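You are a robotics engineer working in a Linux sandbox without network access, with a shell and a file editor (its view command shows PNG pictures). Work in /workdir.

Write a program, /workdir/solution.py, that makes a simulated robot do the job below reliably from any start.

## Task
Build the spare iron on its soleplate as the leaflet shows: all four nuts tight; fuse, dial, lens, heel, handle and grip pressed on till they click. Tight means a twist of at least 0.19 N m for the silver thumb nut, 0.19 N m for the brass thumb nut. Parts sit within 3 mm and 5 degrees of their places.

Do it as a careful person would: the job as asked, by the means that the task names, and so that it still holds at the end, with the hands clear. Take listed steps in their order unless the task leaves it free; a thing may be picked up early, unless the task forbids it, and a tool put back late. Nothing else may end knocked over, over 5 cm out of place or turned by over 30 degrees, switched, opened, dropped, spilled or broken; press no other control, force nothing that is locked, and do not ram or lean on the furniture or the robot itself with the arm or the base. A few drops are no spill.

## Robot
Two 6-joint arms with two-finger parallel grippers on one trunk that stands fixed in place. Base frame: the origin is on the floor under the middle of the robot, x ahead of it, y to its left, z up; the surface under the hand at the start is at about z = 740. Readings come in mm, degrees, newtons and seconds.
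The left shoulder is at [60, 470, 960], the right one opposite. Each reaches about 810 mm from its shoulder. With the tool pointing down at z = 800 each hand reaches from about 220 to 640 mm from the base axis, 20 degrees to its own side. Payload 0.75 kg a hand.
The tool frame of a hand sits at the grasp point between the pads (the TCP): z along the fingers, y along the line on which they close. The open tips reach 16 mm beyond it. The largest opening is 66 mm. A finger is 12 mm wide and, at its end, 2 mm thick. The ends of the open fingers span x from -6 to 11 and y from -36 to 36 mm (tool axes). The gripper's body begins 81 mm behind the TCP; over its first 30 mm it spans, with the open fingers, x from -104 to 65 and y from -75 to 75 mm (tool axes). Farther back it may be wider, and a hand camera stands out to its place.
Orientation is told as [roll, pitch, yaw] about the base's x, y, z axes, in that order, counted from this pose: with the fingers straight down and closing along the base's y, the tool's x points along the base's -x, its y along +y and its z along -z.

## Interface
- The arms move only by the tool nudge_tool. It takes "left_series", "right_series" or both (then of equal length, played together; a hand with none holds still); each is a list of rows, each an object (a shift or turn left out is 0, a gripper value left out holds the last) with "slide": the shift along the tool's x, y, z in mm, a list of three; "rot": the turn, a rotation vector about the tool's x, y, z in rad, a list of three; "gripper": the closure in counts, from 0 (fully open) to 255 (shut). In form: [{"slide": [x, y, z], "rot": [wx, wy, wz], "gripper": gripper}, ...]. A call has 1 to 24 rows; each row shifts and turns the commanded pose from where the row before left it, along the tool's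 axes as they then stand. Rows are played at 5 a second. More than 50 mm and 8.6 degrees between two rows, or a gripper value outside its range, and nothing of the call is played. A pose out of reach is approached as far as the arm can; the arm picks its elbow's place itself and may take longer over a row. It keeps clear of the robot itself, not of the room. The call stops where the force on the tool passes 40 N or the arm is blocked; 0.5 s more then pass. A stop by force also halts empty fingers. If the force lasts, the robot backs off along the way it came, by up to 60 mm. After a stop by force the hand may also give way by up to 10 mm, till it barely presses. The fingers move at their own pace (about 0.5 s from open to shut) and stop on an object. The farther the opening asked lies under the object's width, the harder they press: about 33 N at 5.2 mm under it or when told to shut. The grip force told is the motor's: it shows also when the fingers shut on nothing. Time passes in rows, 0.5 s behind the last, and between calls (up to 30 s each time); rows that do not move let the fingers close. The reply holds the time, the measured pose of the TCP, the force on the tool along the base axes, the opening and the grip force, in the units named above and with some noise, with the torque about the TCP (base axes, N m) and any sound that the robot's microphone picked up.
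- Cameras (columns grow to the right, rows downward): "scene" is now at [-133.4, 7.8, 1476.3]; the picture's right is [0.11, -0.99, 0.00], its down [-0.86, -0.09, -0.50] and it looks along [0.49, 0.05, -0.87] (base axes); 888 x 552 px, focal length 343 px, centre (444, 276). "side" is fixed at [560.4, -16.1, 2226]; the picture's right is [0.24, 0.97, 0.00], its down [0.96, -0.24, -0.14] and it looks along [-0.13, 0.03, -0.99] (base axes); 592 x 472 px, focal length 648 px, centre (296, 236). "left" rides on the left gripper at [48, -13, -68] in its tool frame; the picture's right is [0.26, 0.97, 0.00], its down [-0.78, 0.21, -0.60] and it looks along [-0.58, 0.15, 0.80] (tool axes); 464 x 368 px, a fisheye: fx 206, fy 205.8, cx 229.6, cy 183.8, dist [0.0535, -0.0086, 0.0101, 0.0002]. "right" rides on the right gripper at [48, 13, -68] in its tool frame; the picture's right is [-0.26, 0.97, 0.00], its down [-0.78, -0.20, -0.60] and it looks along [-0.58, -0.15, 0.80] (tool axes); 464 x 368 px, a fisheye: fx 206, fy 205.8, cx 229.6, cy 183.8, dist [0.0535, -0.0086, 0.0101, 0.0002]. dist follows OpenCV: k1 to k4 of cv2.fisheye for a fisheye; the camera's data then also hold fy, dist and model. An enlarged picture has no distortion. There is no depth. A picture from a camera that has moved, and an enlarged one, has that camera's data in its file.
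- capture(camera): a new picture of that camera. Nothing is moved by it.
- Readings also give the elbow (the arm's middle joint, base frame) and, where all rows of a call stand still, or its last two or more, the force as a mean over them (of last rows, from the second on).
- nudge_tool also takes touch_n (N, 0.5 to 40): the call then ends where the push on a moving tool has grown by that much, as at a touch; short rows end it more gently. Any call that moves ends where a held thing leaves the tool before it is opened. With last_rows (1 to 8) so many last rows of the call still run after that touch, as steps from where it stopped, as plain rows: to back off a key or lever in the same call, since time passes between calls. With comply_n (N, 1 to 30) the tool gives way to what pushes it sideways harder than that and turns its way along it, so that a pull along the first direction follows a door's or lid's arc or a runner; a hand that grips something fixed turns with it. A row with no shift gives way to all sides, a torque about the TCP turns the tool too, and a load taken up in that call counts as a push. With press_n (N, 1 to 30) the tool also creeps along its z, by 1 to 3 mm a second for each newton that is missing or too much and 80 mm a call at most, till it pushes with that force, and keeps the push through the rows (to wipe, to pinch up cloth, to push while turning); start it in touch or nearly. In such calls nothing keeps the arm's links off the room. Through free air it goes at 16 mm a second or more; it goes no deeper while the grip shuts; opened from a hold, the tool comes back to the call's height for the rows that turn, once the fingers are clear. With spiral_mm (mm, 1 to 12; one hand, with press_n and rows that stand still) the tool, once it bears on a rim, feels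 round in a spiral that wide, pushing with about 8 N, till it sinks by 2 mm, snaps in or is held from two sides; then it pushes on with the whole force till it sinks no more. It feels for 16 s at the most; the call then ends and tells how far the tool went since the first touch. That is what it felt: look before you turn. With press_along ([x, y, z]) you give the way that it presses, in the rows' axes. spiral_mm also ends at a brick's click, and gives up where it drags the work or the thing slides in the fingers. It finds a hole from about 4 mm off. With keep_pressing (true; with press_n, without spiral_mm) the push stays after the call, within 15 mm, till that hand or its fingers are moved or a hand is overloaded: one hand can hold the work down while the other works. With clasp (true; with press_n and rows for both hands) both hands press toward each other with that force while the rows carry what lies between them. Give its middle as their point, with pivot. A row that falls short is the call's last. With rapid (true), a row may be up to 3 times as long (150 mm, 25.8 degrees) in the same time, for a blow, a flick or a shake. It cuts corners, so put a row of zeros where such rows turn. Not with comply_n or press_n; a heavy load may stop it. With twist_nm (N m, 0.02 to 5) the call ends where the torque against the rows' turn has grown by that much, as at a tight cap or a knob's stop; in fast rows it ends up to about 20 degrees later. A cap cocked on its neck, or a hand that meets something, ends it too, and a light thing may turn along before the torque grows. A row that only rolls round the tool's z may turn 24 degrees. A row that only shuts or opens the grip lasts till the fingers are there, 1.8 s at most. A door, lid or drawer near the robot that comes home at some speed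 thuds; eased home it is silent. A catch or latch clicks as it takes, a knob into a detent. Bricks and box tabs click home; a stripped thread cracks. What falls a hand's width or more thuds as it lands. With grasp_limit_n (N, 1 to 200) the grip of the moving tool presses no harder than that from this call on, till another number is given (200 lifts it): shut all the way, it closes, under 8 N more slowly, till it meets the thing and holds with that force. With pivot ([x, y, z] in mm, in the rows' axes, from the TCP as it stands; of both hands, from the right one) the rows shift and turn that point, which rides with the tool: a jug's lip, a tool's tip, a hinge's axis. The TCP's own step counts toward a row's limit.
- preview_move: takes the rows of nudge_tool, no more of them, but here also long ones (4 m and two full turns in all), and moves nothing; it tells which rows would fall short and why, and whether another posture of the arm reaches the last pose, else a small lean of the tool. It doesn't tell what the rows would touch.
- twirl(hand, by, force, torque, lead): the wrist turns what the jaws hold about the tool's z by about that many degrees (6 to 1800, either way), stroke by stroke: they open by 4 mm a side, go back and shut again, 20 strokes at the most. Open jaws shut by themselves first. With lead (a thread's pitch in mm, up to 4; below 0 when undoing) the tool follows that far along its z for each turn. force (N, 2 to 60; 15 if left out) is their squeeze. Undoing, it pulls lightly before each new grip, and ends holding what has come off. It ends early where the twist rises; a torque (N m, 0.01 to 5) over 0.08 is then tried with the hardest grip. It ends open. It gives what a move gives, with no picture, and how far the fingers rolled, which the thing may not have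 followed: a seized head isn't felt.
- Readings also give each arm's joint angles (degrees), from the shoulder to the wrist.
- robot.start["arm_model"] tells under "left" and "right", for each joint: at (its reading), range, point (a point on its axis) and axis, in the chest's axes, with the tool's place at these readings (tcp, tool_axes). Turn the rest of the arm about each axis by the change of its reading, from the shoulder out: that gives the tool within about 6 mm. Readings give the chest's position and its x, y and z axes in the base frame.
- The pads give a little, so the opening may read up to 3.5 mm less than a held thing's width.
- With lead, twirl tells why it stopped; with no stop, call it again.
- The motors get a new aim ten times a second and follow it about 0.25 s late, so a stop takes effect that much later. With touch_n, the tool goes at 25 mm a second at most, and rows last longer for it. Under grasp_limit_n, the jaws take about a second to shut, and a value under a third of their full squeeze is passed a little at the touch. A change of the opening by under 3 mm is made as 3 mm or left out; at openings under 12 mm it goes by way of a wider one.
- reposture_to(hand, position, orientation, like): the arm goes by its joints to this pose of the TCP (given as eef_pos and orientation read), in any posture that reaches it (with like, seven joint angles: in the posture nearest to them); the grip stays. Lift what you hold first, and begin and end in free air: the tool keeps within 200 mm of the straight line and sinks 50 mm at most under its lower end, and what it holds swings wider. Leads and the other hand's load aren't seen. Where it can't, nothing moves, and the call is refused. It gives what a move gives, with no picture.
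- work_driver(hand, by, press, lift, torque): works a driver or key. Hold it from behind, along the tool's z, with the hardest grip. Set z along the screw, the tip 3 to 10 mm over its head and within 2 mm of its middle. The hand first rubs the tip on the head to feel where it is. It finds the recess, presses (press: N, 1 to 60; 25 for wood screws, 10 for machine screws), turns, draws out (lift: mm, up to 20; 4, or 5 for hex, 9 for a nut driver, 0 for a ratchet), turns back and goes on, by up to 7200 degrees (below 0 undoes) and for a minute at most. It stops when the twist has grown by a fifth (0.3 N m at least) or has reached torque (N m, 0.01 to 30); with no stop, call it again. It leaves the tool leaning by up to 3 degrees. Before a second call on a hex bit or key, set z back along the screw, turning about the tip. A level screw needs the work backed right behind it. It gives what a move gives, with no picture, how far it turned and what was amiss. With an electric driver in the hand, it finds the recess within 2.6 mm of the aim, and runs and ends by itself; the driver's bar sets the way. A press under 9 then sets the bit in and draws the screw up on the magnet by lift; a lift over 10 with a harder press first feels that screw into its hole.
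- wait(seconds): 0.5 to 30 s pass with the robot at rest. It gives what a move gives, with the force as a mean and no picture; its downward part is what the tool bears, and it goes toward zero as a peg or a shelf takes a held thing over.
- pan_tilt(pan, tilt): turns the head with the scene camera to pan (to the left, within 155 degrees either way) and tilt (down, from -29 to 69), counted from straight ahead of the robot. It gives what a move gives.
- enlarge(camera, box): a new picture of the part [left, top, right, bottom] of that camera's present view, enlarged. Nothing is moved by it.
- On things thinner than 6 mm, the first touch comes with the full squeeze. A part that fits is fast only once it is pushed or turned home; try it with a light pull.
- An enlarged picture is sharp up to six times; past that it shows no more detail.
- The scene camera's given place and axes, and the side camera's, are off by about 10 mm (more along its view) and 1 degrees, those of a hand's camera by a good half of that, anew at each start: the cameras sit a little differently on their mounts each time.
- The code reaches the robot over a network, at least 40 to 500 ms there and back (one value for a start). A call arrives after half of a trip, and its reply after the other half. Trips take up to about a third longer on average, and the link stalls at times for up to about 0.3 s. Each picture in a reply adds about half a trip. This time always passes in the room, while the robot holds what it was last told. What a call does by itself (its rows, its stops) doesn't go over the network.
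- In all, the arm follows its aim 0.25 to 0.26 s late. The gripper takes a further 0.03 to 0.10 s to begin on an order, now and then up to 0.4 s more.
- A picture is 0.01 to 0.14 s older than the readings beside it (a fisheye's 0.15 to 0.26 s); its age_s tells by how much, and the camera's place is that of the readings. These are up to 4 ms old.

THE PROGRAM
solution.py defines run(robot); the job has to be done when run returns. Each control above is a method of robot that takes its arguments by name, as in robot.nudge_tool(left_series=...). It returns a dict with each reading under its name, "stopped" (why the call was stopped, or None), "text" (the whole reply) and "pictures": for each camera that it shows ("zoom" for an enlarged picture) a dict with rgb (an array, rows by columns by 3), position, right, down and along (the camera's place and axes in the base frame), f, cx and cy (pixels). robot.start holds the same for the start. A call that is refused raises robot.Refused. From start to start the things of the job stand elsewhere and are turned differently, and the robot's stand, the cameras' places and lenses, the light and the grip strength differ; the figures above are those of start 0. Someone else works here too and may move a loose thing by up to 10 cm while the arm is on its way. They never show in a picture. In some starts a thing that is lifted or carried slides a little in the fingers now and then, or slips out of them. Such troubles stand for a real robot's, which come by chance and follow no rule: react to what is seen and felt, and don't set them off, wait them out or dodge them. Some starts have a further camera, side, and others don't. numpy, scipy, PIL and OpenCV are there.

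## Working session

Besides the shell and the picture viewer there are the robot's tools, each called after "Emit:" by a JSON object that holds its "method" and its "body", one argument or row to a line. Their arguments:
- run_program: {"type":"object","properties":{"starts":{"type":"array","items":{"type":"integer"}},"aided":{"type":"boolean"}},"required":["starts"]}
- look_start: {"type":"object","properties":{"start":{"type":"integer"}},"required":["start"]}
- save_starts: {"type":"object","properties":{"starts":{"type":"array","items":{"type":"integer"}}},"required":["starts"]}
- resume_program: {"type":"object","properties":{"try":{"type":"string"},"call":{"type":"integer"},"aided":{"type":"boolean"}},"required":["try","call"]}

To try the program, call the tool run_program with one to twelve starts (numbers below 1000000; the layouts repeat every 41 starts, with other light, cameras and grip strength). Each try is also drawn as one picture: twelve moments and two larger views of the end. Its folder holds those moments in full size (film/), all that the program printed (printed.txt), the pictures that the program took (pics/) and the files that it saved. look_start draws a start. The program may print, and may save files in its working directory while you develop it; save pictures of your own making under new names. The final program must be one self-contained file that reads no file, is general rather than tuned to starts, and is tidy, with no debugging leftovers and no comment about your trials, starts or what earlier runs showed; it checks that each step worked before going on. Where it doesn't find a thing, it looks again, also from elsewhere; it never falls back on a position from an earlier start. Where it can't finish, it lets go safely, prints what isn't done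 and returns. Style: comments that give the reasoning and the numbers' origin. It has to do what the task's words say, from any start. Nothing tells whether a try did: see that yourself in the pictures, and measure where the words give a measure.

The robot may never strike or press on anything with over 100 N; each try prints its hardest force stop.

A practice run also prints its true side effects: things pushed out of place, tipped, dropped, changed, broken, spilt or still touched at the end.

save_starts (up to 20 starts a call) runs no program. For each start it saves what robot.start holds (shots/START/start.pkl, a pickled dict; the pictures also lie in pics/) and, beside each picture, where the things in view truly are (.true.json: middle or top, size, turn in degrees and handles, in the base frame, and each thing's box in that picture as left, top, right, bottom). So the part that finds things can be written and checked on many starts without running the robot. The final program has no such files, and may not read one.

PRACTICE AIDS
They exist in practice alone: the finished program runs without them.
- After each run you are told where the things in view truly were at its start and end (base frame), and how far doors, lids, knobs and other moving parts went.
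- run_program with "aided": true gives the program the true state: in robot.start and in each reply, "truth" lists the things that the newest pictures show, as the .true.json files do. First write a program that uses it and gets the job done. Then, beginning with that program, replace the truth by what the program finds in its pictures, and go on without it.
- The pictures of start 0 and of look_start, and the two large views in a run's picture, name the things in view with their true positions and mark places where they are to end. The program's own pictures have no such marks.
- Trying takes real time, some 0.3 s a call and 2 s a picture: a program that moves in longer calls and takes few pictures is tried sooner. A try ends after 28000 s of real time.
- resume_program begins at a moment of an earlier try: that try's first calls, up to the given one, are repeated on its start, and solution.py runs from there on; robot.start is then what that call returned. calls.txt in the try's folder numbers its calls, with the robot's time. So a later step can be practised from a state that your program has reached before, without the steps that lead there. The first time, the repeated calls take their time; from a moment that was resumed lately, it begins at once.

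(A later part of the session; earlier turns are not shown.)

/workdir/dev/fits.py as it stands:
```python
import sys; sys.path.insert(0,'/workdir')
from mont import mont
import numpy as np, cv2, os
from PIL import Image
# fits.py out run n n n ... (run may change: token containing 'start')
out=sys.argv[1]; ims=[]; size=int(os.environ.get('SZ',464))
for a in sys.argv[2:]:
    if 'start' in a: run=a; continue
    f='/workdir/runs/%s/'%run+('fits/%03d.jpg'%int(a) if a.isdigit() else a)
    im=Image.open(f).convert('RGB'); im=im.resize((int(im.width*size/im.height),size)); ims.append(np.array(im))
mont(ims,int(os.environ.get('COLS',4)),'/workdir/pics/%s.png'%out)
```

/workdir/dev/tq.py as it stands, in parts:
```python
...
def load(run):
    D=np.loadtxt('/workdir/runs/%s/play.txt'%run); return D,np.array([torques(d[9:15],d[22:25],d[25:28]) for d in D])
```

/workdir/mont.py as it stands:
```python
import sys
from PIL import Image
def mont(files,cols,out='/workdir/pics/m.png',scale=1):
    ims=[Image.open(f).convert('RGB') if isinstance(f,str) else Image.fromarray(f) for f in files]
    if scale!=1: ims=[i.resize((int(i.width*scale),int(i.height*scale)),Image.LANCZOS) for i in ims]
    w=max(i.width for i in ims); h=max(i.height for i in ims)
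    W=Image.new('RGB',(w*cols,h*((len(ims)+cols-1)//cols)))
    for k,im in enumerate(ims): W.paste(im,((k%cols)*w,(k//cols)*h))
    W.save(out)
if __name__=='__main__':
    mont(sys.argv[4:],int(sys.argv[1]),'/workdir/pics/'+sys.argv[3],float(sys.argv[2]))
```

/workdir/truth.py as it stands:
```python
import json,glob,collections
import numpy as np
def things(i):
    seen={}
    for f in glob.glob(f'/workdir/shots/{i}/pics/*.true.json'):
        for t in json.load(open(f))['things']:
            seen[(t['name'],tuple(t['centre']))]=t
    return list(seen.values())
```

View /workdir/pics/w2.png

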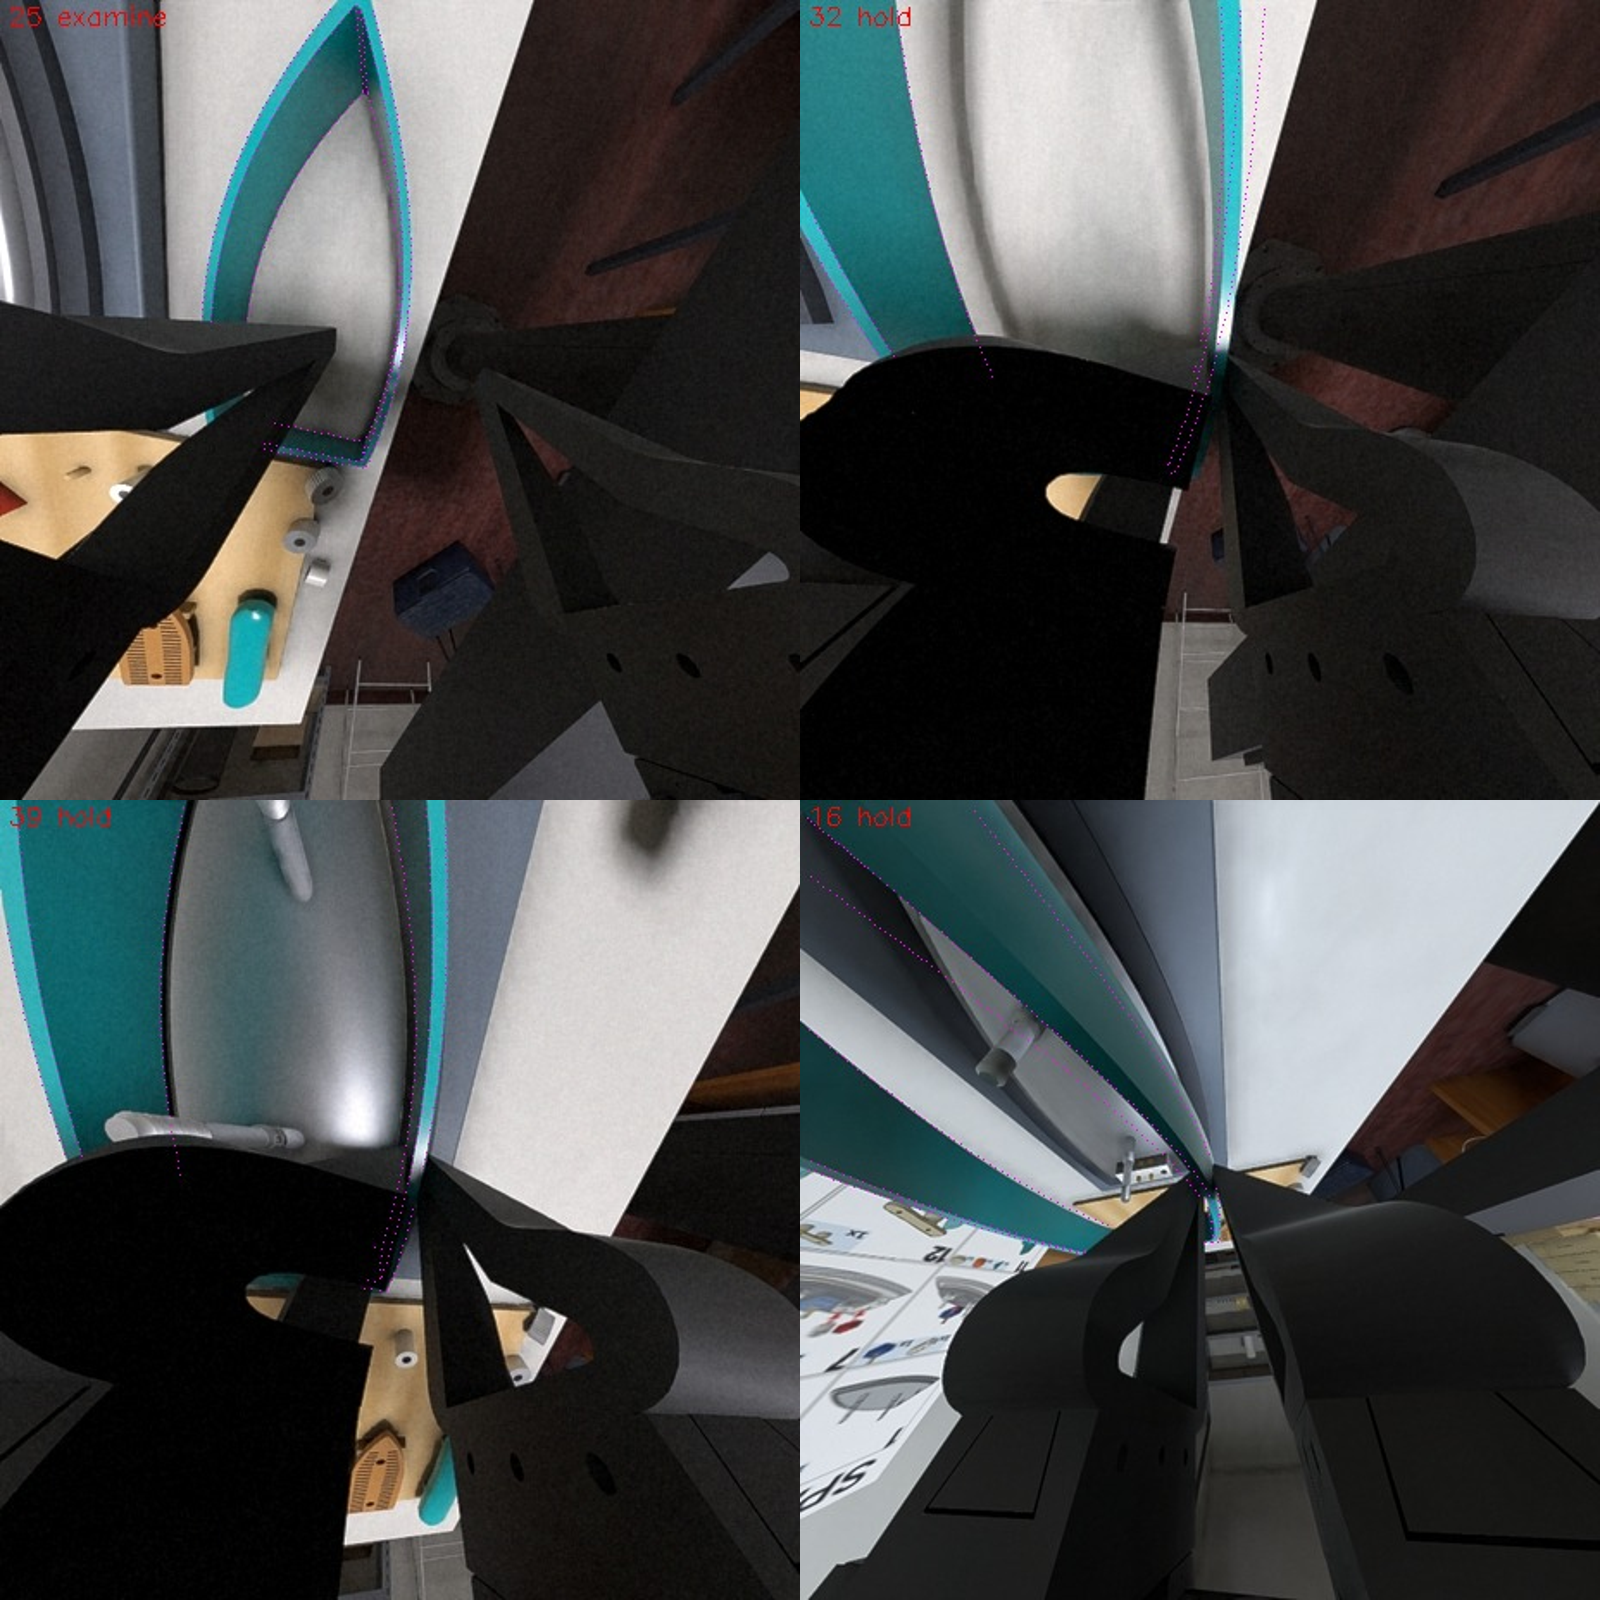

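```bash
cd /workdir && cat dev/common.py | cut -c1-240; grep -h -i -E "reach|body" runs/024_*/spy.txt | cut -c1-330 | sed -E 's/^[0-9 .#t]+//' | sort | uniq -c | sort -rn | head -6; grep -v " sight " runs/024_start22/notes.txt | cut -c1-150 | grep -A22 "STEP grip" | head -30
```

```text
import os,pickle,time
np.set_printoptions(suppress=True,precision=2,linewidth=200)
START=int(os.getcwd().split('start')[-1]) if 'start' in os.getcwd() else -1
LOG=[]
def keep(tag,v,**k):
    ok,buf=cv2.imencode('.png',v.rgb)
    LOG.append(dict(tag=tag,png=buf,T=v.T.copy(),f=v.f,centre=v.centre,dist=v.dist,gains=v.gains,q=getattr(v,'q',None),**k))
def save():
    pickle.dump(LOG,open('log.pkl','wb'))
class Spy:
    def __init__(s,robot):
        s.r=robot; s.start=robot.start; s.Refused=robot.Refused; s.f=open('spy.txt','w'); s.n=0; s.truth={}; s.note(robot.start)
    def note(s,r):
        t=r.get('truth')
        if t:
            for x in (t if isinstance(t,list) else t.get('things',[])): s.truth[(x['name'],tuple(x['centre']))]=x
    def __getattr__(s,name):
        def call(**k):
            r=getattr(s.r,name)(**k); s.n+=1; s.note(r)
            s.f.write('#%d %s %s\n'%(s.n,name,{a:(len(b) if a.endswith('series') else b) for a,b in k.items()}))
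            if name not in('capture','enlarge'): s.f.write('   '+' | '.join(l for l in r['text'].splitlines() if not l.startswith(('chest','head pan')) and not any(w in l for w in('_elbow','_orientation','_eef_pos')))[:900]+'\n')
            s.f.flush(); return r
        return call
      1 clock: 425.8 | left_force: [1.3, 0.6, 1.0] | left_torque: [0.02, 0.1, 0.0] | left_width: 29.0 | left_finger_force: 0.0 | left_joint angles: [-16.6, -35.6, 0.0, 123.3, 0.1, 91.7, -16.5] | right_force: [-1.6, -1.6, 2.5] | right_torque: [-0.14, -0.04, -0.21] | right_width: 29.0 | right_finger_force: 0.0 | right_joint angles: [85
      1 clock: 423.1 | left_force: [2.2, 0.4, 0.4] | left_torque: [0.0, 0.12, -0.02] | left_width: 29.0 | left_finger_force: 0.1 | left_joint angles: [-16.6, -35.6, 0.0, 123.3, 0.0, 91.7, -16.5] | right_force: [1.0, -9.4, 3.4] | right_torque: [0.09, 0.19, 0.2] | right_width: 65.8 | right_finger_force: 0.0 | right_joint angles: [86.7,
      1 clock: 421.3 | left_force: [1.9, -0.2, 2.0] | left_torque: [0.0, 0.17, 0.01] | left_width: 29.0 | left_finger_force: 0.0 | left_joint angles: [-16.6, -35.6, 0.0, 123.3, 0.0, 91.7, -16.5] | right_force: [0.2, -4.8, 3.5] | right_torque: [-0.08, 0.01, -0.21] | right_width: 65.8 | right_finger_force: 0.1 | right_joint angles: [86
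      1 clock: 390.5 | left_force: [-2.0, 0.4, 9.9] | left_torque: [0.51, 0.71, 0.05] | left_width: 29.0 | left_finger_force: 0.1 | left_joint angles: [87.7, 38.9, 0.0, 90.7, -82.8, 53.1, 42.1] | left hand out of reach, approached as far as the arm can: row 1 (row 1: the arm would meet the robot's body; short by 4.0 mm and 0.0 degree
      1 clock: 389.7 | left_force: [-3.3, 1.1, 9.4] | left_torque: [0.45, 0.62, 0.01] | left_width: 29.0 | left_finger_force: 0.0 | left_joint angles: [87.7, 38.9, 0.0, 90.7, -82.7, 53.1, 42.0] | left hand out of reach, approached as far as the arm can: row 3 (row 3: the arm would meet the robot's body; short by 11.0 mm and 0.0 degre
      1 clock: 359.3 | left_force: [-0.4, 1.2, 9.4] | left_torque: [0.4, 0.75, -0.23] | left_width: 29.0 | left_finger_force: 0.0 | left_joint angles: [87.6, 38.9, 0.0, 90.7, -82.4, 54.0, 42.7] | left hand out of reach, approached as far as the arm can: row 3 (row 3: the arm would meet the robot's body; short by 12.0 mm and 0.0 degre
#274 t303 r STEP grip 
#274 t303 r route grip 0.9 0 25 False
#279 t314 l examine grip [28] sup 0.84 n545 step [0.6 0.7 1.6] [-5.3 -3.2 -1.6]
#279 t314 l neighbour element 0.7 342 [ 1.  -0.3  1.3] [ 1.4 -1.9 -0.3]
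#287 t322 l grasp grip -0.9 [-0.5  0.5 -0.9] 53.0 [  6.9  30.5 124.1 -61.1  53.3 -35.3]
#288 t323 l width grip 33.4 31
#290 t324 l hold grip [29] sup 0.80 n300 step [0.4 0.3 1.3] [ 0.2  0.1 -0.2]
#294 t329 l hold grip [30] sup 0.76 n600 step [-1.8 -0.5 -0.5] [ 2.1 -1.3  0.4]
#294 t329 l guide grip [31] sup 0.33 n4 step [0.  0.1 0. ] [ 0.  -0.   0.1]
#316 t347 l entry grip 3.9 5.2 [-2.8  0.2  3.9] 0.0
#320 t349 l hold grip [32] sup 0.77 n600 step [-0.7 -0.3  0.4] [ 2.7 -0.3  0.2]
#320 t349 l guide grip [33] sup 0.57 n150 step [0.  0.3 0. ] [-0.  -0.  -0.4]
#343 t368 l entry grip 5.0 5.2 [-1.9  0.8  5. ] 0.0
#347 t369 l hold grip [34] sup 0.75 n600 step [-0.5  0.5  0.4] [-0.7 -0.1  0. ]
#347 t369 l guide grip [35] sup 0.56 n152 step [0.1 0.  0. ] [ 0. -0.  0.]
#369 t387 l entry grip 4.8 5.2 [-3.  -0.2  4.8] 0.0
#370 t388 l TROUBLE grip the grip does not go on
#371 t389 l TROUBLE grip there is no place to set the grip down
#371 t389 l TROUBLE grip there is no place to set the grip down
#371 t389 l TROUBLE grip there is no place to set the grip down
#371 t389 l TROUBLE grip there is no place to set the grip down
#371 t389 l TROUBLE grip there is no place to set the grip down
#371 t389 l TROUBLE grip there is no place to set the grip down
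```

```bash
cd /workdir && cat src/60_survey.py
```

```text
# ---------------------------------------------------------------------------------------------------------------------
# Finding the parts
# ---------------------------------------------------------------------------------------------------------------------

def plan_view(views, low, high, scale=1.7):
    """Joins views taken from one place into a picture that looks straight down, at scale pixels to a mm of table."""
    eye = views[0].T[:3, 3]
    xs, ys = np.arange(low[0], high[0], 1 / scale), np.arange(high[1], low[1], -1 / scale)
    rgb, seen = np.zeros((len(ys), len(xs), 3), np.uint8), np.zeros((len(ys), len(xs)), bool)
    for top in range(0, len(ys), 100):
        X, Y = np.meshgrid(xs, ys[top:top + 100])
        # The views differ only in what they crop and enlarge. They fade out toward their borders, hiding the seams.
        P = apply(inv(views[0].T), np.dstack([X, Y, 0 * X]))
        total, weights = 0, 1e-6
        for view in views:
            p = view.pixels(P).astype(np.float32)
            fade = np.clip(np.minimum(p, view.size - 1 - p).min(2, keepdims=True) / 40, 0, 1)
            total, weights = total + fade * cv2.remap(view.rgb, p, None, cv2.INTER_CUBIC), weights + fade
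        rgb[top:top + 100], seen[top:top + 100] = np.rint(total / weights), weights[..., 0] > 0.1
    joined = View({"rgb": rgb, "position": eye, "right": (1, 0, 0), "down": (0, -1, 0), "along": (0, 0, -1), "f": scale * eye[2],
                   "cx": (eye[0] - xs[0]) * scale + 0.5, "cy": (ys[0] - eye[1]) * scale + 0.5}, views[0].gains)
    joined.seen = seen
    return joined


def spot_evidence(views, kind, T, screens):
    """Adds up how much darker than their surroundings a part's spots are. Each that is not counts against."""
    evidence = 0.0
    for view, (spot, radius) in itertools.product(views, kind.spots):
        S = T @ spot
        if S[:3, 2] @ unit(view.T[:3, 3] - S[:3, 3]) > 0.2 and not screened(view, apply(inv(view.T), [S[:3, 3]]), screens)[0]:
            inner, outer = (view.colours(view.project(apply(S, ring(circle(r, n=12), 0)))[None])[0]
                            for r in (0.55 * radius, 1.3 * radius + 1))
            inner, outer = np.percentile(inner, 25, axis=0), np.median(outer, 0)  # light may fall into one side of a hole
            evidence += np.clip(((outer - inner) / (outer + 15)).max(), 0, 0.4) / 0.2 - 1
    return evidence


def tell_apart(views, kind, found, screens, loyalty=0.0):
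    """Chooses by the part's spots between a fitted pose and its doubles. Where no spot shows, loyalty speaks for the
    pose as it was, and after that most parts stand upright."""
    fits = []
    for double in sorted(kind.doubles, key=lambda D: -spot_evidence(views, kind, found.T @ D, screens))[:4]:
        other = fit(views, kind.shape, found.T @ double, doubt(1.5, 3), screens, (4, 3))
        other.evidence = spot_evidence(views, kind, other.T, screens)
        liking = 0.5 * (other.T[2, 2] > 0.7) + loyalty * np.allclose(double, np.eye(4))
        fits.append((0.3 * other.merit + other.evidence + liking, other))
    return max(fits, key=lambda pair: pair[0])[1] if fits else found


class Part:
    """A part at pose T, as seen from a place. Near an edge of the ground it may be tilted, and higher or lower along
    the line of sight."""

    def __init__(self, kind, T, ground, eye):
        self.kind, self.name, self.shape, self.T = kind, kind.name, kind.shape, T
        self.doubt = doubt((2.5, 2.5, 0.7), (2, 2, 6))
        if not ground.is_flat(self.points(), 8):
            sight = np.append(4 * unit(eye - self.middle()), np.zeros(3))
            self.doubt = doubt((2.5, 2.5, 1), 7) + np.outer(sight, sight)
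        self.fitted = False  # whether it is on its guides
        self.examined = False  # whether a hand's camera has seen it
        self.studied = False  # whether it is known on which side its holes are

    def points(self):
        return apply(self.T, self.shape.points)

    def middle(self):
        return apply(self.T, self.shape.middle)


class Trial:
    """Fits parts to a view without knowing how they lie."""
    SURE, LIKELY = 0.55, 0.36  # shares of a part's edges; chance fits reach about 0.3

    def __init__(self, view, scene, screens):
        self.view, self.scene, self.screens = view, scene, list(screens)

    def seated(self, shape, T):
        """Slides a pose along the line of sight to the lowest place at which the part does not sink into the ground."""
        points, ground = apply(T, shape.cloud(shape.radius // 12 + 2)), self.scene.ground
        ray = apply(T, shape.middle) - self.view.T[:3, 3]
        rise = -points[:, 2].min()
        for _ in range(24):
            moved = points + ray * rise / ray[2]
            sunk = (ground.bottom(moved, 2) - moved[:, 2]).max()
            if sunk < 0.3:
                break
            rise += min(sunk, 4)
        return shift(ray * rise / ray[2]) @ T

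    def poses_at(self, kind, at, tilt):
        """Poses worth trying at a point: each way to lie at each heading, or upright and tilted to eight sides."""
        shape = kind.shape
        leans = [turn(rad(angle) * np.array([math.cos(a), math.sin(a), 0])) for a in np.arange(8) * math.pi / 4
                 for angle in ((14,) if shape.radius > 25 else (20, 38))] if tilt else [np.eye(4)]
        for rest in kind.rests[:1] if tilt else kind.rests:
            spun = (kind.round or len(kind.doubles) > 4) and abs(rest[2, 2]) > 0.99
            stride = (10 if shape.radius > 40 else 15) * (2 if tilt else 1)
            for heading, lean in itertools.product([0] if spun else range(0, 360, stride), leans):
                yield self.seated(shape, shift(at) @ lean @ rot_z(rad(heading)) @ pose(rest[:3, :3]) @ shift(-shape.middle))
        post = self.scene.boards[1] @ shift(HEEL_POST)
        if kind.name == "heel" and angle_between(post[:3, 3] - self.view.T[:3, 3], at - self.view.T[:3, 3]) < 60 / self.distance(at):
            yield from (post @ rot_z(rad(heading)) for heading in range(0, 360, 10))

    def distance(self, at):
        return np.linalg.norm(at - self.view.T[:3, 3])

    def best_of(self, shape, poses):
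        """Slides each pose's outline over the view, and fits the eight that lie best."""
        view, tried = self.view, []
        for T in poses:
            edges, middle = Edges(view, shape, T, self.screens[:1], 140), apply(T, shape.middle)
            per_mm = view.f[0] / (middle - view.T[:3, 3]).dot(view.T[:3, 2])
            large = shape.radius * per_mm > 60
            if len(edges) > 15:
                for score, slid in edges.best_shifts((0.6 * shape.radius + 6) * per_mm, *((3.0, 2) if large else (1.5, 1)), keep=2):
                    tried.append((score, large, shift(view.on_level(view.project(middle) + slid, middle[2]) - middle) @ T))
        fits = [fit([view], shape, T, doubt((4, 4, 1), 8), self.screens, (9, 5, 3) if large else (4, 3))
                for _, large, T in sorted(tried, key=lambda entry: -entry[0])[:8]]
        for found in fits:
            found.merit += 0.4 * (found.T[2, 2] > 0.7)  # most parts stand upright
        return max(fits, key=lambda candidate: candidate.merit, default=Fit(np.eye(4)))

    def try_at(self, kind, at, thorough=False):
        """The best fit of a kind of part near a point. A small part on uneven ground is also tried tilted."""
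        view, shape = self.view, kind.shape
        best = self.best_of(shape, self.poses_at(kind, at, False))
        uneven = not self.scene.ground.is_flat(apply(best.T, shape.points), 3)
        if uneven and (thorough or best.support > self.LIKELY and shape.radius < 25):
            best = max(best, self.best_of(shape, self.poses_at(kind, at, True)), key=lambda candidate: candidate.merit)
        if best.support > self.LIKELY and shape.radius > 40:  # it may have locked onto the wrong edge of a thin wall
            found = locate([view], shape, self.seated(shape, best.T), doubt((2, 2, 1), 2), self.screens, 3, 0.8)
            best = max(best, found, key=lambda candidate: candidate.support)
        return tell_apart([view], kind, best, self.screens) if best.support > self.LIKELY else best


class Search(Trial):
    """Looks for parts in a plan view: their outlines are tried where their paint stands out from the ground."""
    SHRINK = 2

    def __init__(self, view, scene, blinds=()):
        super().__init__(view, scene, [*blinds, *scene.screens()])
        self.per_mm = view.f[0] / view.T[2, 3] / self.SHRINK
        self.colours = np.ascontiguousarray(view.smooth[::self.SHRINK, ::self.SHRINK])
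        top, jig, wood, self.taken = np.zeros((4, *self.colours.shape[:2]), np.float32)
        self.cover(top, box(*TABLE, -1, 0), np.eye(4), 1, 0)
        top = cv2.erode(top * view.seen[::self.SHRINK, ::self.SHRINK], np.ones((7, 7)))
        self.cover(jig, STAND, np.eye(4), 1)
        for shape, T in zip(BOARDS + RACKS, scene.boards * 2):
            self.cover(wood, shape, T, 1, 0)
        for shape, T in [(LEAFLET, scene.leaflet), *((part.shape, part.T) for part in scene.parts), *blinds]:
            self.cover(self.taken, shape, T, 1, 8 if shape is LEAFLET else 2)
        # The edges of the furniture and of known parts must not speak for another part.
        view.novel = cv2.erode(view.seen.astype(np.float32), np.ones((9, 9)))
        view.novel *= cv2.resize(1 - 0.8 * cv2.erode(self.taken, np.ones((5, 5))), view.size.tolist())
        for shape, T in (*zip(BOARDS + RACKS + PEGS, scene.boards * 3), (STAND, np.eye(4)), (box(*TABLE, -25, 0), np.eye(4))):
            for p in Edges(view, shape, T, count=3000).p:
                cv2.circle(view.novel, np.rint(p).astype(int), 3, 0.3, -1)
        # On a board, whatever is not wood stands out. On the bare table it takes a tint, a lighter grey, or sharp
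        # edges that run in several directions, unlike those of a shadow.
        grey, tint = self.colours.mean(2), np.linalg.norm(chroma(self.colours), axis=2)
        bare = top * (1 - jig) * (1 - wood) * (1 - self.taken) * (tint < 0.06) + 1e-4
        size = (int(45 * self.per_mm),) * 2
        lighter = grey * cv2.blur(bare, size) / cv2.blur((grey + 1) * bare, size) - 1
        self.odd = np.maximum.reduce([tint / 0.05 - 1, lighter / 0.08 - 1, self.corners(grey)]).clip(0, 1)
        self.odd = np.where(wood > 0, 1 - self.like(WOOD, 0.5), self.odd) * top * (1 - 0.6 * jig) * (1 - self.taken)

    def corners(self, grey):
        """From 0 to 0.7, how strongly edges that stand out from the picture's grain run in several directions."""
        detail = np.log(grey + 20) - np.log(cv2.GaussianBlur(grey, (0, 0), 1.5) + 20)
        gx, gy = (cv2.Sobel(detail, cv2.CV_32F, dx, 1 - dx, scale=0.125) for dx in (1, 0))
        power = gx * gx + gy * gy + 1e-12
        grain = cv2.medianBlur((np.sqrt(power) * 5000).clip(0, 255).astype(np.uint8), 51) / np.float32(5000)
        strength = (np.sqrt(power) / (0.003 + 2.5 * grain) - 1).clip(0, 1)
        strength *= (self.view.novel[::self.SHRINK, ::self.SHRINK] == 1) * (1 - self.taken)
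        whole, c, s = (cv2.GaussianBlur(strength * a, (0, 0), 5 * self.per_mm)
                       for a in (1, (gx * gx - gy * gy) / power, 2 * gx * gy / power))
        return np.minimum(4 * (whole - np.hypot(c, s)), 0.7)

    def like(self, paint, strict):
        return likeness(self.colours, (np.array(paint) * (1, 1, strict, 1, 1)).astype(np.float32))

    def cover(self, image, shape, T, value, grow=2):
        """Fills a shape's silhouette, and so many pixels round it, in one of the shrunk images."""
        corners = np.rint(self.view.project(apply(T, shape.triangles)) / self.SHRINK).clip(-3e4, 3e4).astype(np.int32)
        for triangle in corners:
            cv2.fillConvexPoly(image, triangle, value)
        cv2.polylines(image, list(corners), True, value, 2 * grow + 1)

    def leads(self, kind, count):
        """Points at which a part of this kind may lie, the likeliest first."""
        paint = kind.shape.paints[0]
        like = self.like(paint, 0.4 if paint[2] < 0.2 else 0.7) * self.odd
        radius = kind.shape.radius * self.per_mm
        score = cv2.GaussianBlur(like, (0, 0), 0.4 * radius) - 0.5 * cv2.blur(like, (int(4 * radius),) * 2)
        for _ in range(count):
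            y, x = np.unravel_index(score.argmax(), score.shape)
            if score[y, x] < 0.03:
                return
            yield self.view.on_level(np.array([x, y], float) * self.SHRINK, 15)
            cv2.circle(score, (int(x), int(y)), int(min(radius + 9 * self.per_mm, 40 * self.per_mm)), -1, -1)

    def filling(self, kind, T):
        """How much of a part's silhouette stands out from the ground, and is not taken by another part."""
        x, y = np.rint(self.view.project(apply(T, kind.shape.cloud(4.0))) / self.SHRINK).astype(int).T
        return self.odd[y.clip(0, len(self.odd) - 1), x.clip(0, self.odd.shape[1] - 1)].mean()

    def accept(self, kind, found):
        part = Part(kind, self.seated(kind.shape, found.T), self.scene.ground, self.view.T[:3, 3])
        part.found = found; part.fill = self.filling(kind, found.T)  # DEV
        self.scene.parts.append(part)
        self.screens.append((part.shape, part.T))
        self.cover(self.odd, part.shape, part.T, 0)

    def find(self, kinds):
        """Looks for a part of each of the kinds, and returns the kinds of those that it did not find.

        Plain cases are settled first, beginning with large and colourful parts, for bits of which the others could be
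        taken. That leaves fewer leads for the rest, which are then tried tilted too, and of those the best fits win.
        """
        left, fits = sorted(kinds, key=lambda kind: (kind.shape.paints[0, 2] < 0.2, -kind.shape.radius)), []
        for thorough in (False, True):
            for kind in dict.fromkeys(left):
                for at in self.leads(kind, 4 + left.count(kind)):
                    found = self.try_at(kind, at, thorough)
                    if found.support > self.SURE and self.filling(kind, found.T) > 0.3:
                        self.accept(kind, found)
                        left.remove(kind)
                        if kind not in left:
                            break
                    elif found.support > self.LIKELY and not self.scene.refuted(kind, found.T):
                        fits.append((kind, found))
        for kind, found in sorted(fits, key=lambda pair: -pair[1].support * min(self.filling(pair[0], pair[1].T), 0.5)):
            if kind in left and self.filling(kind, found.T) > 0.15:
                self.accept(kind, found)
                left.remove(kind)
        return left


class Scene:
    """What stands where on the table."""
    WHOLE = np.array([-610, -240]), np.array([610, 390])

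    def __init__(self, head):
        self.head, self.parts, self.forgotten = head, [], []
        self.boards = [np.eye(4), np.eye(4)]
        self.bench = self.leaflet = self.ground = self.fixed = None

    def survey(self, kinds):
        """Brings the map up to date, and looks for one more part of each of the kinds. Returns those not found."""
        view, boards, eye = self.overview(*self.WHOLE), self.boards, self.head.wide.T
        self.place_furniture(view)
        unsure = []
        for part in self.loose():
            side = int(part.middle()[0] > 0)
            moves = self.boards[side] @ inv(boards[side]), self.head.wide.T @ inv(eye)  # with its board, or with the table
            supports = [fit([view], part.shape, move @ part.T, doubt(1, 2), self.screens(part), (4, 3)).support for move in moves]
            part.T = moves[np.argmax(supports)] @ part.T
            unsure += [part] * (max(supports) < 0.45)
        self.parts = [part for part in self.parts if part not in unsure]
        left = Search(view, self).find([*kinds, *(part.kind for part in unsure)])
        note("survey", "", [part.name for part in unsure], [kind.name for kind in left], *(six(T)[:2] for T in self.boards))
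        for part in unsure:  # a part that can't be made out is taken to be where it was, till a hand has a look
            if part.kind in left:
                left.remove(part.kind)
                self.parts.append(part)
        return left

    def place_furniture(self, view):
        """The jig and the boards are loose. Each is fitted to the picture, and then the camera to all of them."""
        for _ in range(3):
            jig, *boards = (locate([view], shape, T, doubt((8, 8, 0.01), (0.001, 0.001, 2)), self.screens(), 6, 0.6).T
                            for shape, T in zip((STAND, *BOARDS), (np.eye(4), *self.boards)))
            self.boards = [inv(jig) @ T for T in boards]
            self.bench = sum((shape.moved(T) for shape, T in zip(BOARDS, self.boards)), STAND)
            found = fit([view], self.bench, jig, doubt(4, 0.4), self.screens(), count=1500)
            view.T, self.head.wide.T = inv(found.T) @ view.T, inv(found.T) @ self.head.wide.T
        leaflets = [shift(0, 182, 0) @ rot_z(rad(heading)) for heading in range(-9, 10, 3)]
        for stray in ((30, 12, 0.1), (2, 2, 0.1)):  # its printed frame, 8 mm inside its edge, can be taken for that edge
            self.leaflet = max((locate([self.head.wide, view], LEAFLET, T, doubt(stray, (0.1, 0.1, 2)), tries=1, enough=0.6)
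                                for T in leaflets), key=lambda candidate: candidate.support).T
            leaflets = [self.leaflet @ shift(x, y, 0) for x in (-8, 0, 8) for y in (-5, 0, 5)]
        self.map_heights()

    def map_heights(self):
        """ground is what parts can lie on, and fixed is all that stays where it is."""
        self.ground = Room([(STAND, np.eye(4)), *zip(BOARDS + RACKS, self.boards * 2),
                            *((part.shape, part.T) for part in self.parts if part.fitted)])
        self.fixed = Room([(TRAYS, np.eye(4)), (LEAFLET, self.leaflet), *zip(PEGS, self.boards)], self.ground)

    def overview(self, low, high):
        """A plan view of a part of the table, from enlarged tiles of the head camera's picture."""
        wide, width = self.head.wide, 160  # 5.5 times enlarged
        grid = np.dstack(np.meshgrid(*np.linspace(low, high, 40).T, [0])).reshape(-1, 3)
        p = np.clip(wide.project(grid), 0, wide.size)
        tile = wide.size * width / wide.size[0]
        tiles = []
        for y in spread_over(p[:, 1], tile[1]):
            row = p[abs(p[:, 1] - y) < tile[1] / 2 + 3]
            tiles += [self.head.enlarge(np.array([x, y]), width) for x in spread_over(row[:, 0], tile[0])]
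        return plan_view(tiles, low, high)

    def loose(self):
        return [part for part in self.parts if not part.fitted]

    def forget(self, part):
        self.parts.remove(part)
        self.forgotten.append(part)

    def refuted(self, kind, T):
        """Whether such a part has already been sought there in vain."""
        return any(part.kind is kind and np.linalg.norm(part.middle() - apply(T, kind.shape.middle)) < 6 for part in self.forgotten)

    def room(self, *without):
        return Room([(part.shape, part.T) for part in self.parts if part not in without], self.fixed)

    def screens(self, without=None):
        return [(part.shape, part.T) for part in self.parts if part is not without] + list(zip(RACKS, self.boards))


def spread_over(values, width, overlap=6):
    """The middles of as few overlapping stretches of that width as cover the values."""
    low, high = values.min(), values.max()
    count = math.ceil((high - low - overlap) / (width - overlap))
    return np.linspace(low + width / 2, high - width / 2, count) if count > 1 else [(low + high) / 2]
```

```bash
cd /workdir && export OMP_NUM_THREADS=1 OPENBLAS_NUM_THREADS=1; python3 dev/fits.py w3 024_start22 28 30 33 35 024_start19 48 50 51 024_start35 $(grep -E "(hold|examine) grip" runs/024_start35/notes.txt | sed -E 's/.*\[([0-9]+)\] sup.*/\1/' | tail -1); cat dev/dry.py | cut -c1-260; grep -v " sight " runs/024_start0/notes.txt | cut -c1-150 | grep -A26 "STEP handle" | grep -E "entry|seat|push|check"
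```

```text
# kinematic dry run: perfect perception, no contacts
exec(open('/workdir/dev/dv.py').read())
import traceback
VERB=os.environ.get('V')
OUT=[]
def note(tag,who,*a):
    if a and isinstance(a[0],Fit): return
    l='t%.0f %s %s %s'%(R.clock,tag,getattr(who,'name',who),' '.join(('%.1f'%x if isinstance(x,(float,np.floating)) else str(np.round(x)) if isinstance(x,np.ndarray) else str(x)) for x in a))
    OUT.append((tag,who,a,l))
    if VERB: print(l)
class Fake:
    class Refused(Exception): pass
    def __init__(s):
        s.start=pickle.load(open('/workdir/shots/0/start.pkl','rb')); s.clock=0; s.r=dict(s.start); s.calls=0; s.low=1
    def reply(s,a,stopped=None):
        q=a.aim-Arm.lag(a.aim,a.moving); T=a.shoulder@forward(q)
        s.r[a.side+'_eef_pos']=T[:3,3]; s.r[a.side+'_orientation']=Rotation.from_matrix(T[:3,:3]@DOWN).as_euler('xyz',degrees=True)
        s.r['stopped']=stopped; s.r['text']='snap'; s.calls+=1; return dict(s.r)
    def nudge_tool(s,**k):
        side='left' if 'left_series' in k else 'right'; a=J.arms[side=='right']; rows=k[side+'_series']; s.clock+=len(rows)*.2+.8
        if 'gripper' in rows[0]:
            g=rows[0]['gripper']; s.r[side+'_width']=66*(1-g/255) if g<255 else s.width; s.clock+=.5
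        return s.reply(a)
    def reposture_to(s,hand,**k):
        s.clock+=1.5; return s.reply(J.arms[hand=='right'])
_pl=Arm.place_by_joints
def pl(self,aim,**k): self.aim=aim; _pl(self,aim,**k)
Arm.place_by_joints=pl
Arm.zoom=lambda s,*a:None
_follow=Arm.follow
class DJ(Job):
    def views_of(s,*a): R.clock+=2; return []
    def examine(s,part): R.clock+=2; part.examined=True; return True
    def check_hold(s,*a,**k): s.held.T=s.active.tool()@s.in_hand
    def find_home(s,step,views): return step.home
    def look_round(s,kind=None,near=None):
        if kind: raise SystemError('look_for')
        return True
    def pick(s,part,route): R.width=route.grasp.width; return Job.pick(s,part,route)
    def release(s):
        p=s.held; Job.release(s)
        if p.fitted: p.T=shift(0,0,7 if s.step.pitch else 0)@s.step.home
    def strokes(s,poses,height,pitch):
        t,_=Job.strokes(s,poses,height,pitch); return t,2*(height-t*pitch<0)
    def go(s,goal,opening=None):
        arm=s.active; load=None if s.held is None else apply(s.in_hand,s.held.shape.cloud(5.0)); room=s.scene.room(s.held)
        def fol(path,*a,**k):
            P=arm.tool(np.array([blendq for i in range(len(path)-1) for blendq in np.linspace(path[i],path[i+1],4)])) if len(path)>1 else arm.tool(np.array(path))
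            g=room.hand_gap(P,arm.width if opening is None else opening,2).min(); gl=99 if load is None else room.gap(P,load,2).min()
            if min(g,gl)<2: note('CLOSE',getattr(s,'step',''),float(g),float(gl))
            return _follow(arm,path,*a,**k)
        arm.follow=fol
        try: Job.go(s,goal,opening)
        finally: del arm.follow
def setup(s):
    global R,J
    R=Fake(); J=DJ(R); parts,boards,leaf,base=pickle.load(open('/workdir/dev/sv_%s.pkl'%s,'rb'))
    sc=J.scene; sc.boards=boards; sc.leaflet=leaf; sc.map_heights()
    sc.parts=[Part(KINDS[n],T,sc.ground,np.array([0,-600,700])) for n,T in parts]; J.scene=sc
    for a in J.arms: a.start_up(); a.base=base; a.mount=camtool(a.side)
    return J
if __name__=='__main__':
  for s in sys.argv[1:]:
    J=setup(s); t0=time.time(); res=[]
    for st in J.steps:
        OUT.clear(); J.step=st
        try: J.do(st)
        except (Trouble,SystemError) as e:
            res.append('%s FAIL(%s)'%(st.name,[l for t,w,a,l in OUT if t=='TROUBLE'][:1])); J.held=None
            p=st.part or [p for p in J.scene.forgotten if p.kind is st.kind][0]; st.part=p; p.T=st.home; p.fitted=True
            if p not in J.scene.parts: J.scene.parts.append(p)
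            continue
        n=sum(t=='width' for t,w,a,l in OUT); cost=[a[0] for t,w,a,l in OUT if t=='route' and a]
        x=['x%d'%n]*(n>1)+['c%.1f'%cost[-1]]*int(cost[-1]>2.2)+['%s%d/%.0f'%(a[0][0],a[1],a[2]) for t,w,a,l in OUT if t=='arc']+[l.split(None,1)[1][:70] for t,w,a,l in OUT if t in('TROUBLE','CLOSE')][:2]
        if x: res.append(st.name[:6]+' '+' '.join(x))
    print(s,'jig',inv(J.arms[0].base)[:2,3].round(),'%.0fs %d calls cpu %.0f:'%(R.clock,R.calls,time.time()-t0),'; '.join(res),flush=True)
#365 t613 r entry handle 3.4 11.0 [-0.  -1.4  3.4] 0.0
#369 t616 r seat handle 2.0 0.0 [-1.3  0.4  2. ]
#370 t617 r push  12 [ 0.7 -0.4  0.4] [ 2.5 -3.3 10.3] None False
#371 t618 r push  20 [ 1.1 -0.2  0.4] [-9.6 10.4 16.3] None False
#372 t618 r push  28 [ 1.2 -0.4  0.4] [-10.4  13.6  20.9] None False
#373 t619 r push  36 [ 1.3 -1.  -0.3] [-14.8  16.7  23.9] None True
#378 t623 r check handle 1.0 -0.2 0.4 True
#406 t654 l entry grip 2.7 5.2 [-0.6 -0.1  2.7] 0.0
#408 t655 l seat grip 2.4 0.0 [0.2 0.5 2.4]
```

View /workdir/pics/w3.png

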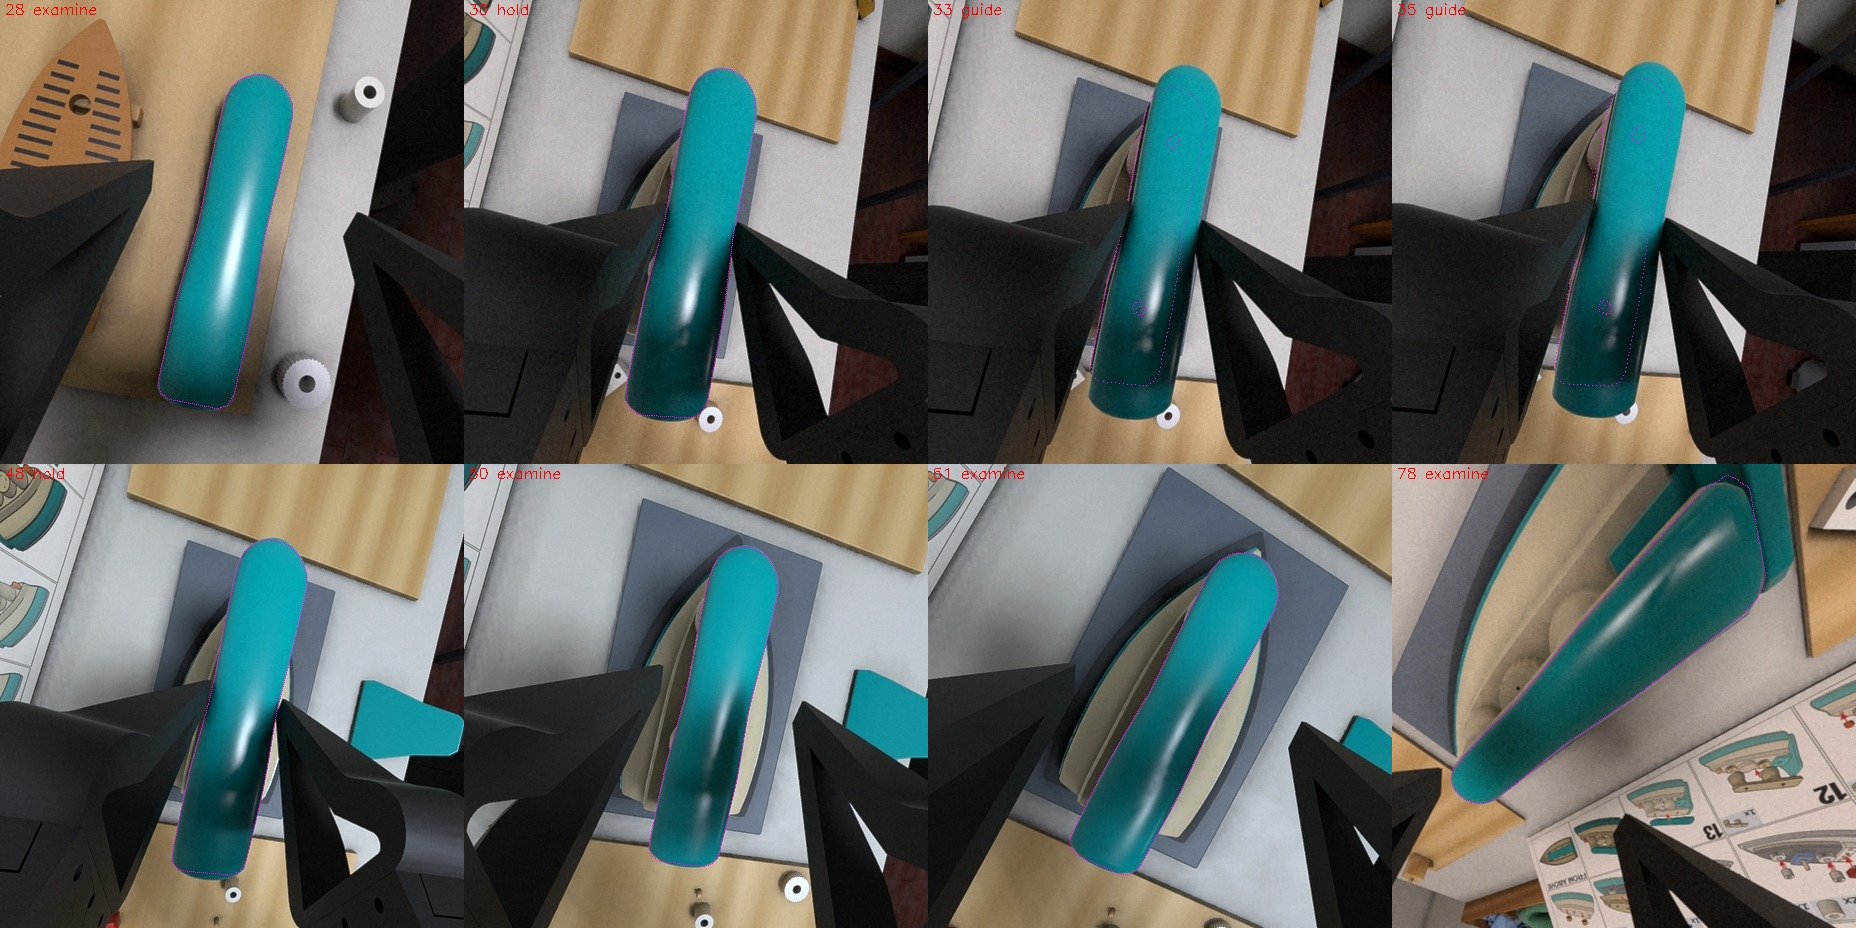

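```bash
cd /workdir && export OMP_NUM_THREADS=1 OPENBLAS_NUM_THREADS=1; sed -n 60,80p dev/dv.py | cut -c1-240; cat dev/b4.py | cut -c1-260 | head -50; ls -d runs/011* ; python3 - <<'E'
import pickle,glob
for f in sorted(glob.glob('/workdir/runs/011_*/log.pkl')):
    L=pickle.load(open(f,'rb')); print(f[14:26],[ (e['tag'],e.get('name')) for e in L if 'png' in e and ('grip' in str(e.get('name','')) or 'grip' in e['tag'] or 'handle' in e['tag'])])
E
```

```text
            if e['dist'] is not None: pic.update(dist=e['dist'],model='fisheye')
            v=View(pic,e['gains']); v.q=e['q']; e['v']=v
        out.append(e)
    return out
def bright(rgb):
    k=200/np.percentile(rgb.max(2),97); return np.clip(rgb*max(k,1),0,255).astype(np.uint8)
from mf import *
from b2 import partviews
from truth import things
ANY=(0,0,9,0,255)
PROF=np.array([.922,1,.921,.615,.02])
def boat(r,t,w): return hull(r,t,PROF*w)
def sym(kn): kn=np.array(kn,float); return np.vstack([kn*[1,-1],kn[::-1]])
def G(P): return type('G',(),P)
def peg(r,z0,z1,x=0,y=0,c=1.0): return lathe([(r,z0),(r,z1-1.8*c),(r-c,z1)],x,y,10)
M={}
def holes(r,z,xs=(-50,30)): 
    s=mark(circle(r,xs[0],0,16),z)
    for x in xs[1:]: s=s+mark(circle(r,x,0,16),z)
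    return s
def plate(P): g=G(P); return prism(hull(g.r,g.t,(g.a,g.b,g.c,g.d,g.e)),0,g.h)+holes(g.hr,g.h)
PL=dict(r=-67,t=70,a=26,b=28,c=26,d=17.5,e=.8,h=4,hr=4.5)
M['brown heating element']=plate,PL,(1.5,0,2); M['white insulating plate']=plate,PL,(1.5,0,2)
def press(P):
    g=G(P); o=rectangle(g.px-g.ox,g.px+g.ox,-g.oy,g.oy); i=rectangle(g.px-g.ix,g.px+g.ix,-g.iy,g.iy)
    return plate(P)+loft(ring(o,g.h),ring(o,g.H),ring(i,g.H),ring(i,g.h),tube=True)
M['black pressure plate']=press,dict(PL,h=9,H=14,px=-10,ox=16.5,oy=19.5,ix=13.5,iy=16.5),(1.5,0,7)
def cyl(P): g=G(P); return lathe([(g.r,0),(g.r,g.h)])+mark(circle(g.hr,n=16),g.h)
M['white spacer']=cyl,dict(r=8,h=17,hr=3.4),(0,0,8.5); M['silver thumb nut']=cyl,dict(r=12.2,h=11,hr=4.1),(0,0,5.5); M['brass thumb nut']=cyl,dict(r=12.2,h=11,hr=3.2),(0,0,5.5)
def thermo(P): g=G(P); return box(-g.x,g.x,-g.y,g.y,0,g.h)+prism(circle(g.n,n=12),g.h,g.h+g.nh)+peg(g.r,g.h+g.nh,g.H)
M['blue thermostat']=thermo,dict(x=13,y=16,h=16,n=5.6,nh=2,r=3,H=41),(0,0,20.5)
def block(P):
    g=G(P); s=box(-g.x,g.x,-g.y,g.y,0,g.h)
    for y in(-1,1): s=s+peg(g.pr,g.h,g.H,0,y*g.py,.8)+mark(circle(g.hr,0,18*y,16),g.h)
    for y in(-1,0,1): s=s+prism(circle(g.sr,-g.sz,y*g.sy,12),g.x,g.x+g.sh).moved(rot_y(rad(90)))
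    return s
M['white terminal block']=block,dict(x=8.5,y=24,h=14,H=20,pr=2,py=6,hr=2.9,sr=2.7,sz=7,sy=9,sh=.8),(.4,0,10)
def dial(P):
    g=G(P); s=lathe([(g.r,0),(g.r,g.h)],n=32)+mark(circle(2,g.m,0,10),g.h)
    for x,y in((0,g.m),(-g.m,1.4),(-g.m,-1.4),(0,-g.m),(2.9,-g.m),(-2.9,-g.m)): s=s+mark(circle(1.1,x,y*1,8),g.h)
    return s
M['heat dial']=dial,dict(r=19.6,h=12,m=11),(0,0,6)
def lens(P): g=G(P); return lathe([(g.r,0),(g.r,g.a),(g.b,g.c),(g.d,g.h)],n=20,crease=50)
M['orange lamp lens']=lens,dict(r=7,a=9,b=6,c=11.7,d=3.5,h=13),(0,0,6.5)
def skirt(P):
    g=G(P); return loft(ring(boat(g.r0,g.t0,g.w0),0),ring(boat(g.r1,g.t1,g.w1),12.5),ring(boat(g.r2,g.t2,g.w2),g.h),ring(boat(g.r3,g.t3,g.w3),g.h),ring(boat(g.r4,g.t4,g.w4),0),tube=True)
M['teal skirt']=skirt,dict(r0=-102.5,t0=101.5,w0=53,r1=-102,t1=100,w1=52.5,r2=-100.5,t2=97,w2=50,r3=-96.5,t3=88,w3=46,r4=-96.5,t4=91,w4=47.5,h=25),(-.5,0,12.5)
def hood(P):
    g=G(P); R=hull(g.r,g.t,(g.a,g.b,g.c,g.d,g.e,g.f))
    return (loft(ring(boat(g.r0,g.t0,g.w0),0),ring(boat(g.r1,g.t1,g.w1),8),ring(boat(g.r2,g.t2,g.w2),g.z2),ring(boat(g.r+.1,g.t-.1,g.w3),g.z3),crease=50)+prism(R,g.z3,g.h)
      +holes(g.hr,g.h)+mark(circle(g.mr,-10,0,16),g.h)+peg(g.pr,g.h,g.ph,g.px)+peg(g.nr,g.h,g.nh,g.nx,c=.8))
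M['cream hood']=hood,dict(r0=-101,t0=95,w0=49.5,r1=-100.5,t1=91,w1=46,r2=-100,t2=87,w2=38,z2=14,w3=26,z3=17,r=-99,t=84,a=25.7,b=26,c=26,d=24.5,e=17,f=.7,h=30,hr=3.6,mr=4.8,px=-88,pr=3.5,ph=38,nx=62,nr=2.3,nh=36),(-3,0,19)
def bar(g,i=0): return sym([(g.r+i,g.wa-6-i),(g.r+2+i,g.wa-2-i),(g.r+7+i/2,g.wa-i),(-60,g.wb-i),(g.xc,g.wc-i),(10,g.wd-i),(g.t-16,g.we-i),(g.t-10-i*.4,(g.we-i)*.91),(g.t-4.5-i*.7,(g.we-i)*.69),(g.t-1-i,(g.we-i)*.35),(g.t-i,.5)])
BAR=dict(r=-103,t=49.5,wa=17,wb=17.4,wc=15.4,xc=-24,wd=16.3,we=16.2)
def handle(P):
    g=G(P); leg=[(g.l0,0),(g.l1,g.z1),(g.l2,g.z2),(g.l3,g.z3),(g.l4,g.b)]
runs/011_start0
runs/011_start10
runs/011_start11
runs/011_start20
runs/011_start24
runs/011_start30
runs/011_start33
runs/011_start37
runs/011_start39
runs/011_start7
runs/011_start8
runs/011_start9
011_start0/l [('wide', 'grip'), ('part', 'grip'), ('wide', 'grip'), ('part', 'grip'), ('wide', 'grip'), ('part', 'grip'), ('wide', 'grip'), ('part', 'grip')]
011_start10/ []
011_start11/ []
011_start20/ []
011_start24/ []
011_start30/ []
011_start33/ []
011_start37/ []
011_start39/ []
011_start7/l []
011_start8/l []
011_start9/l []
```

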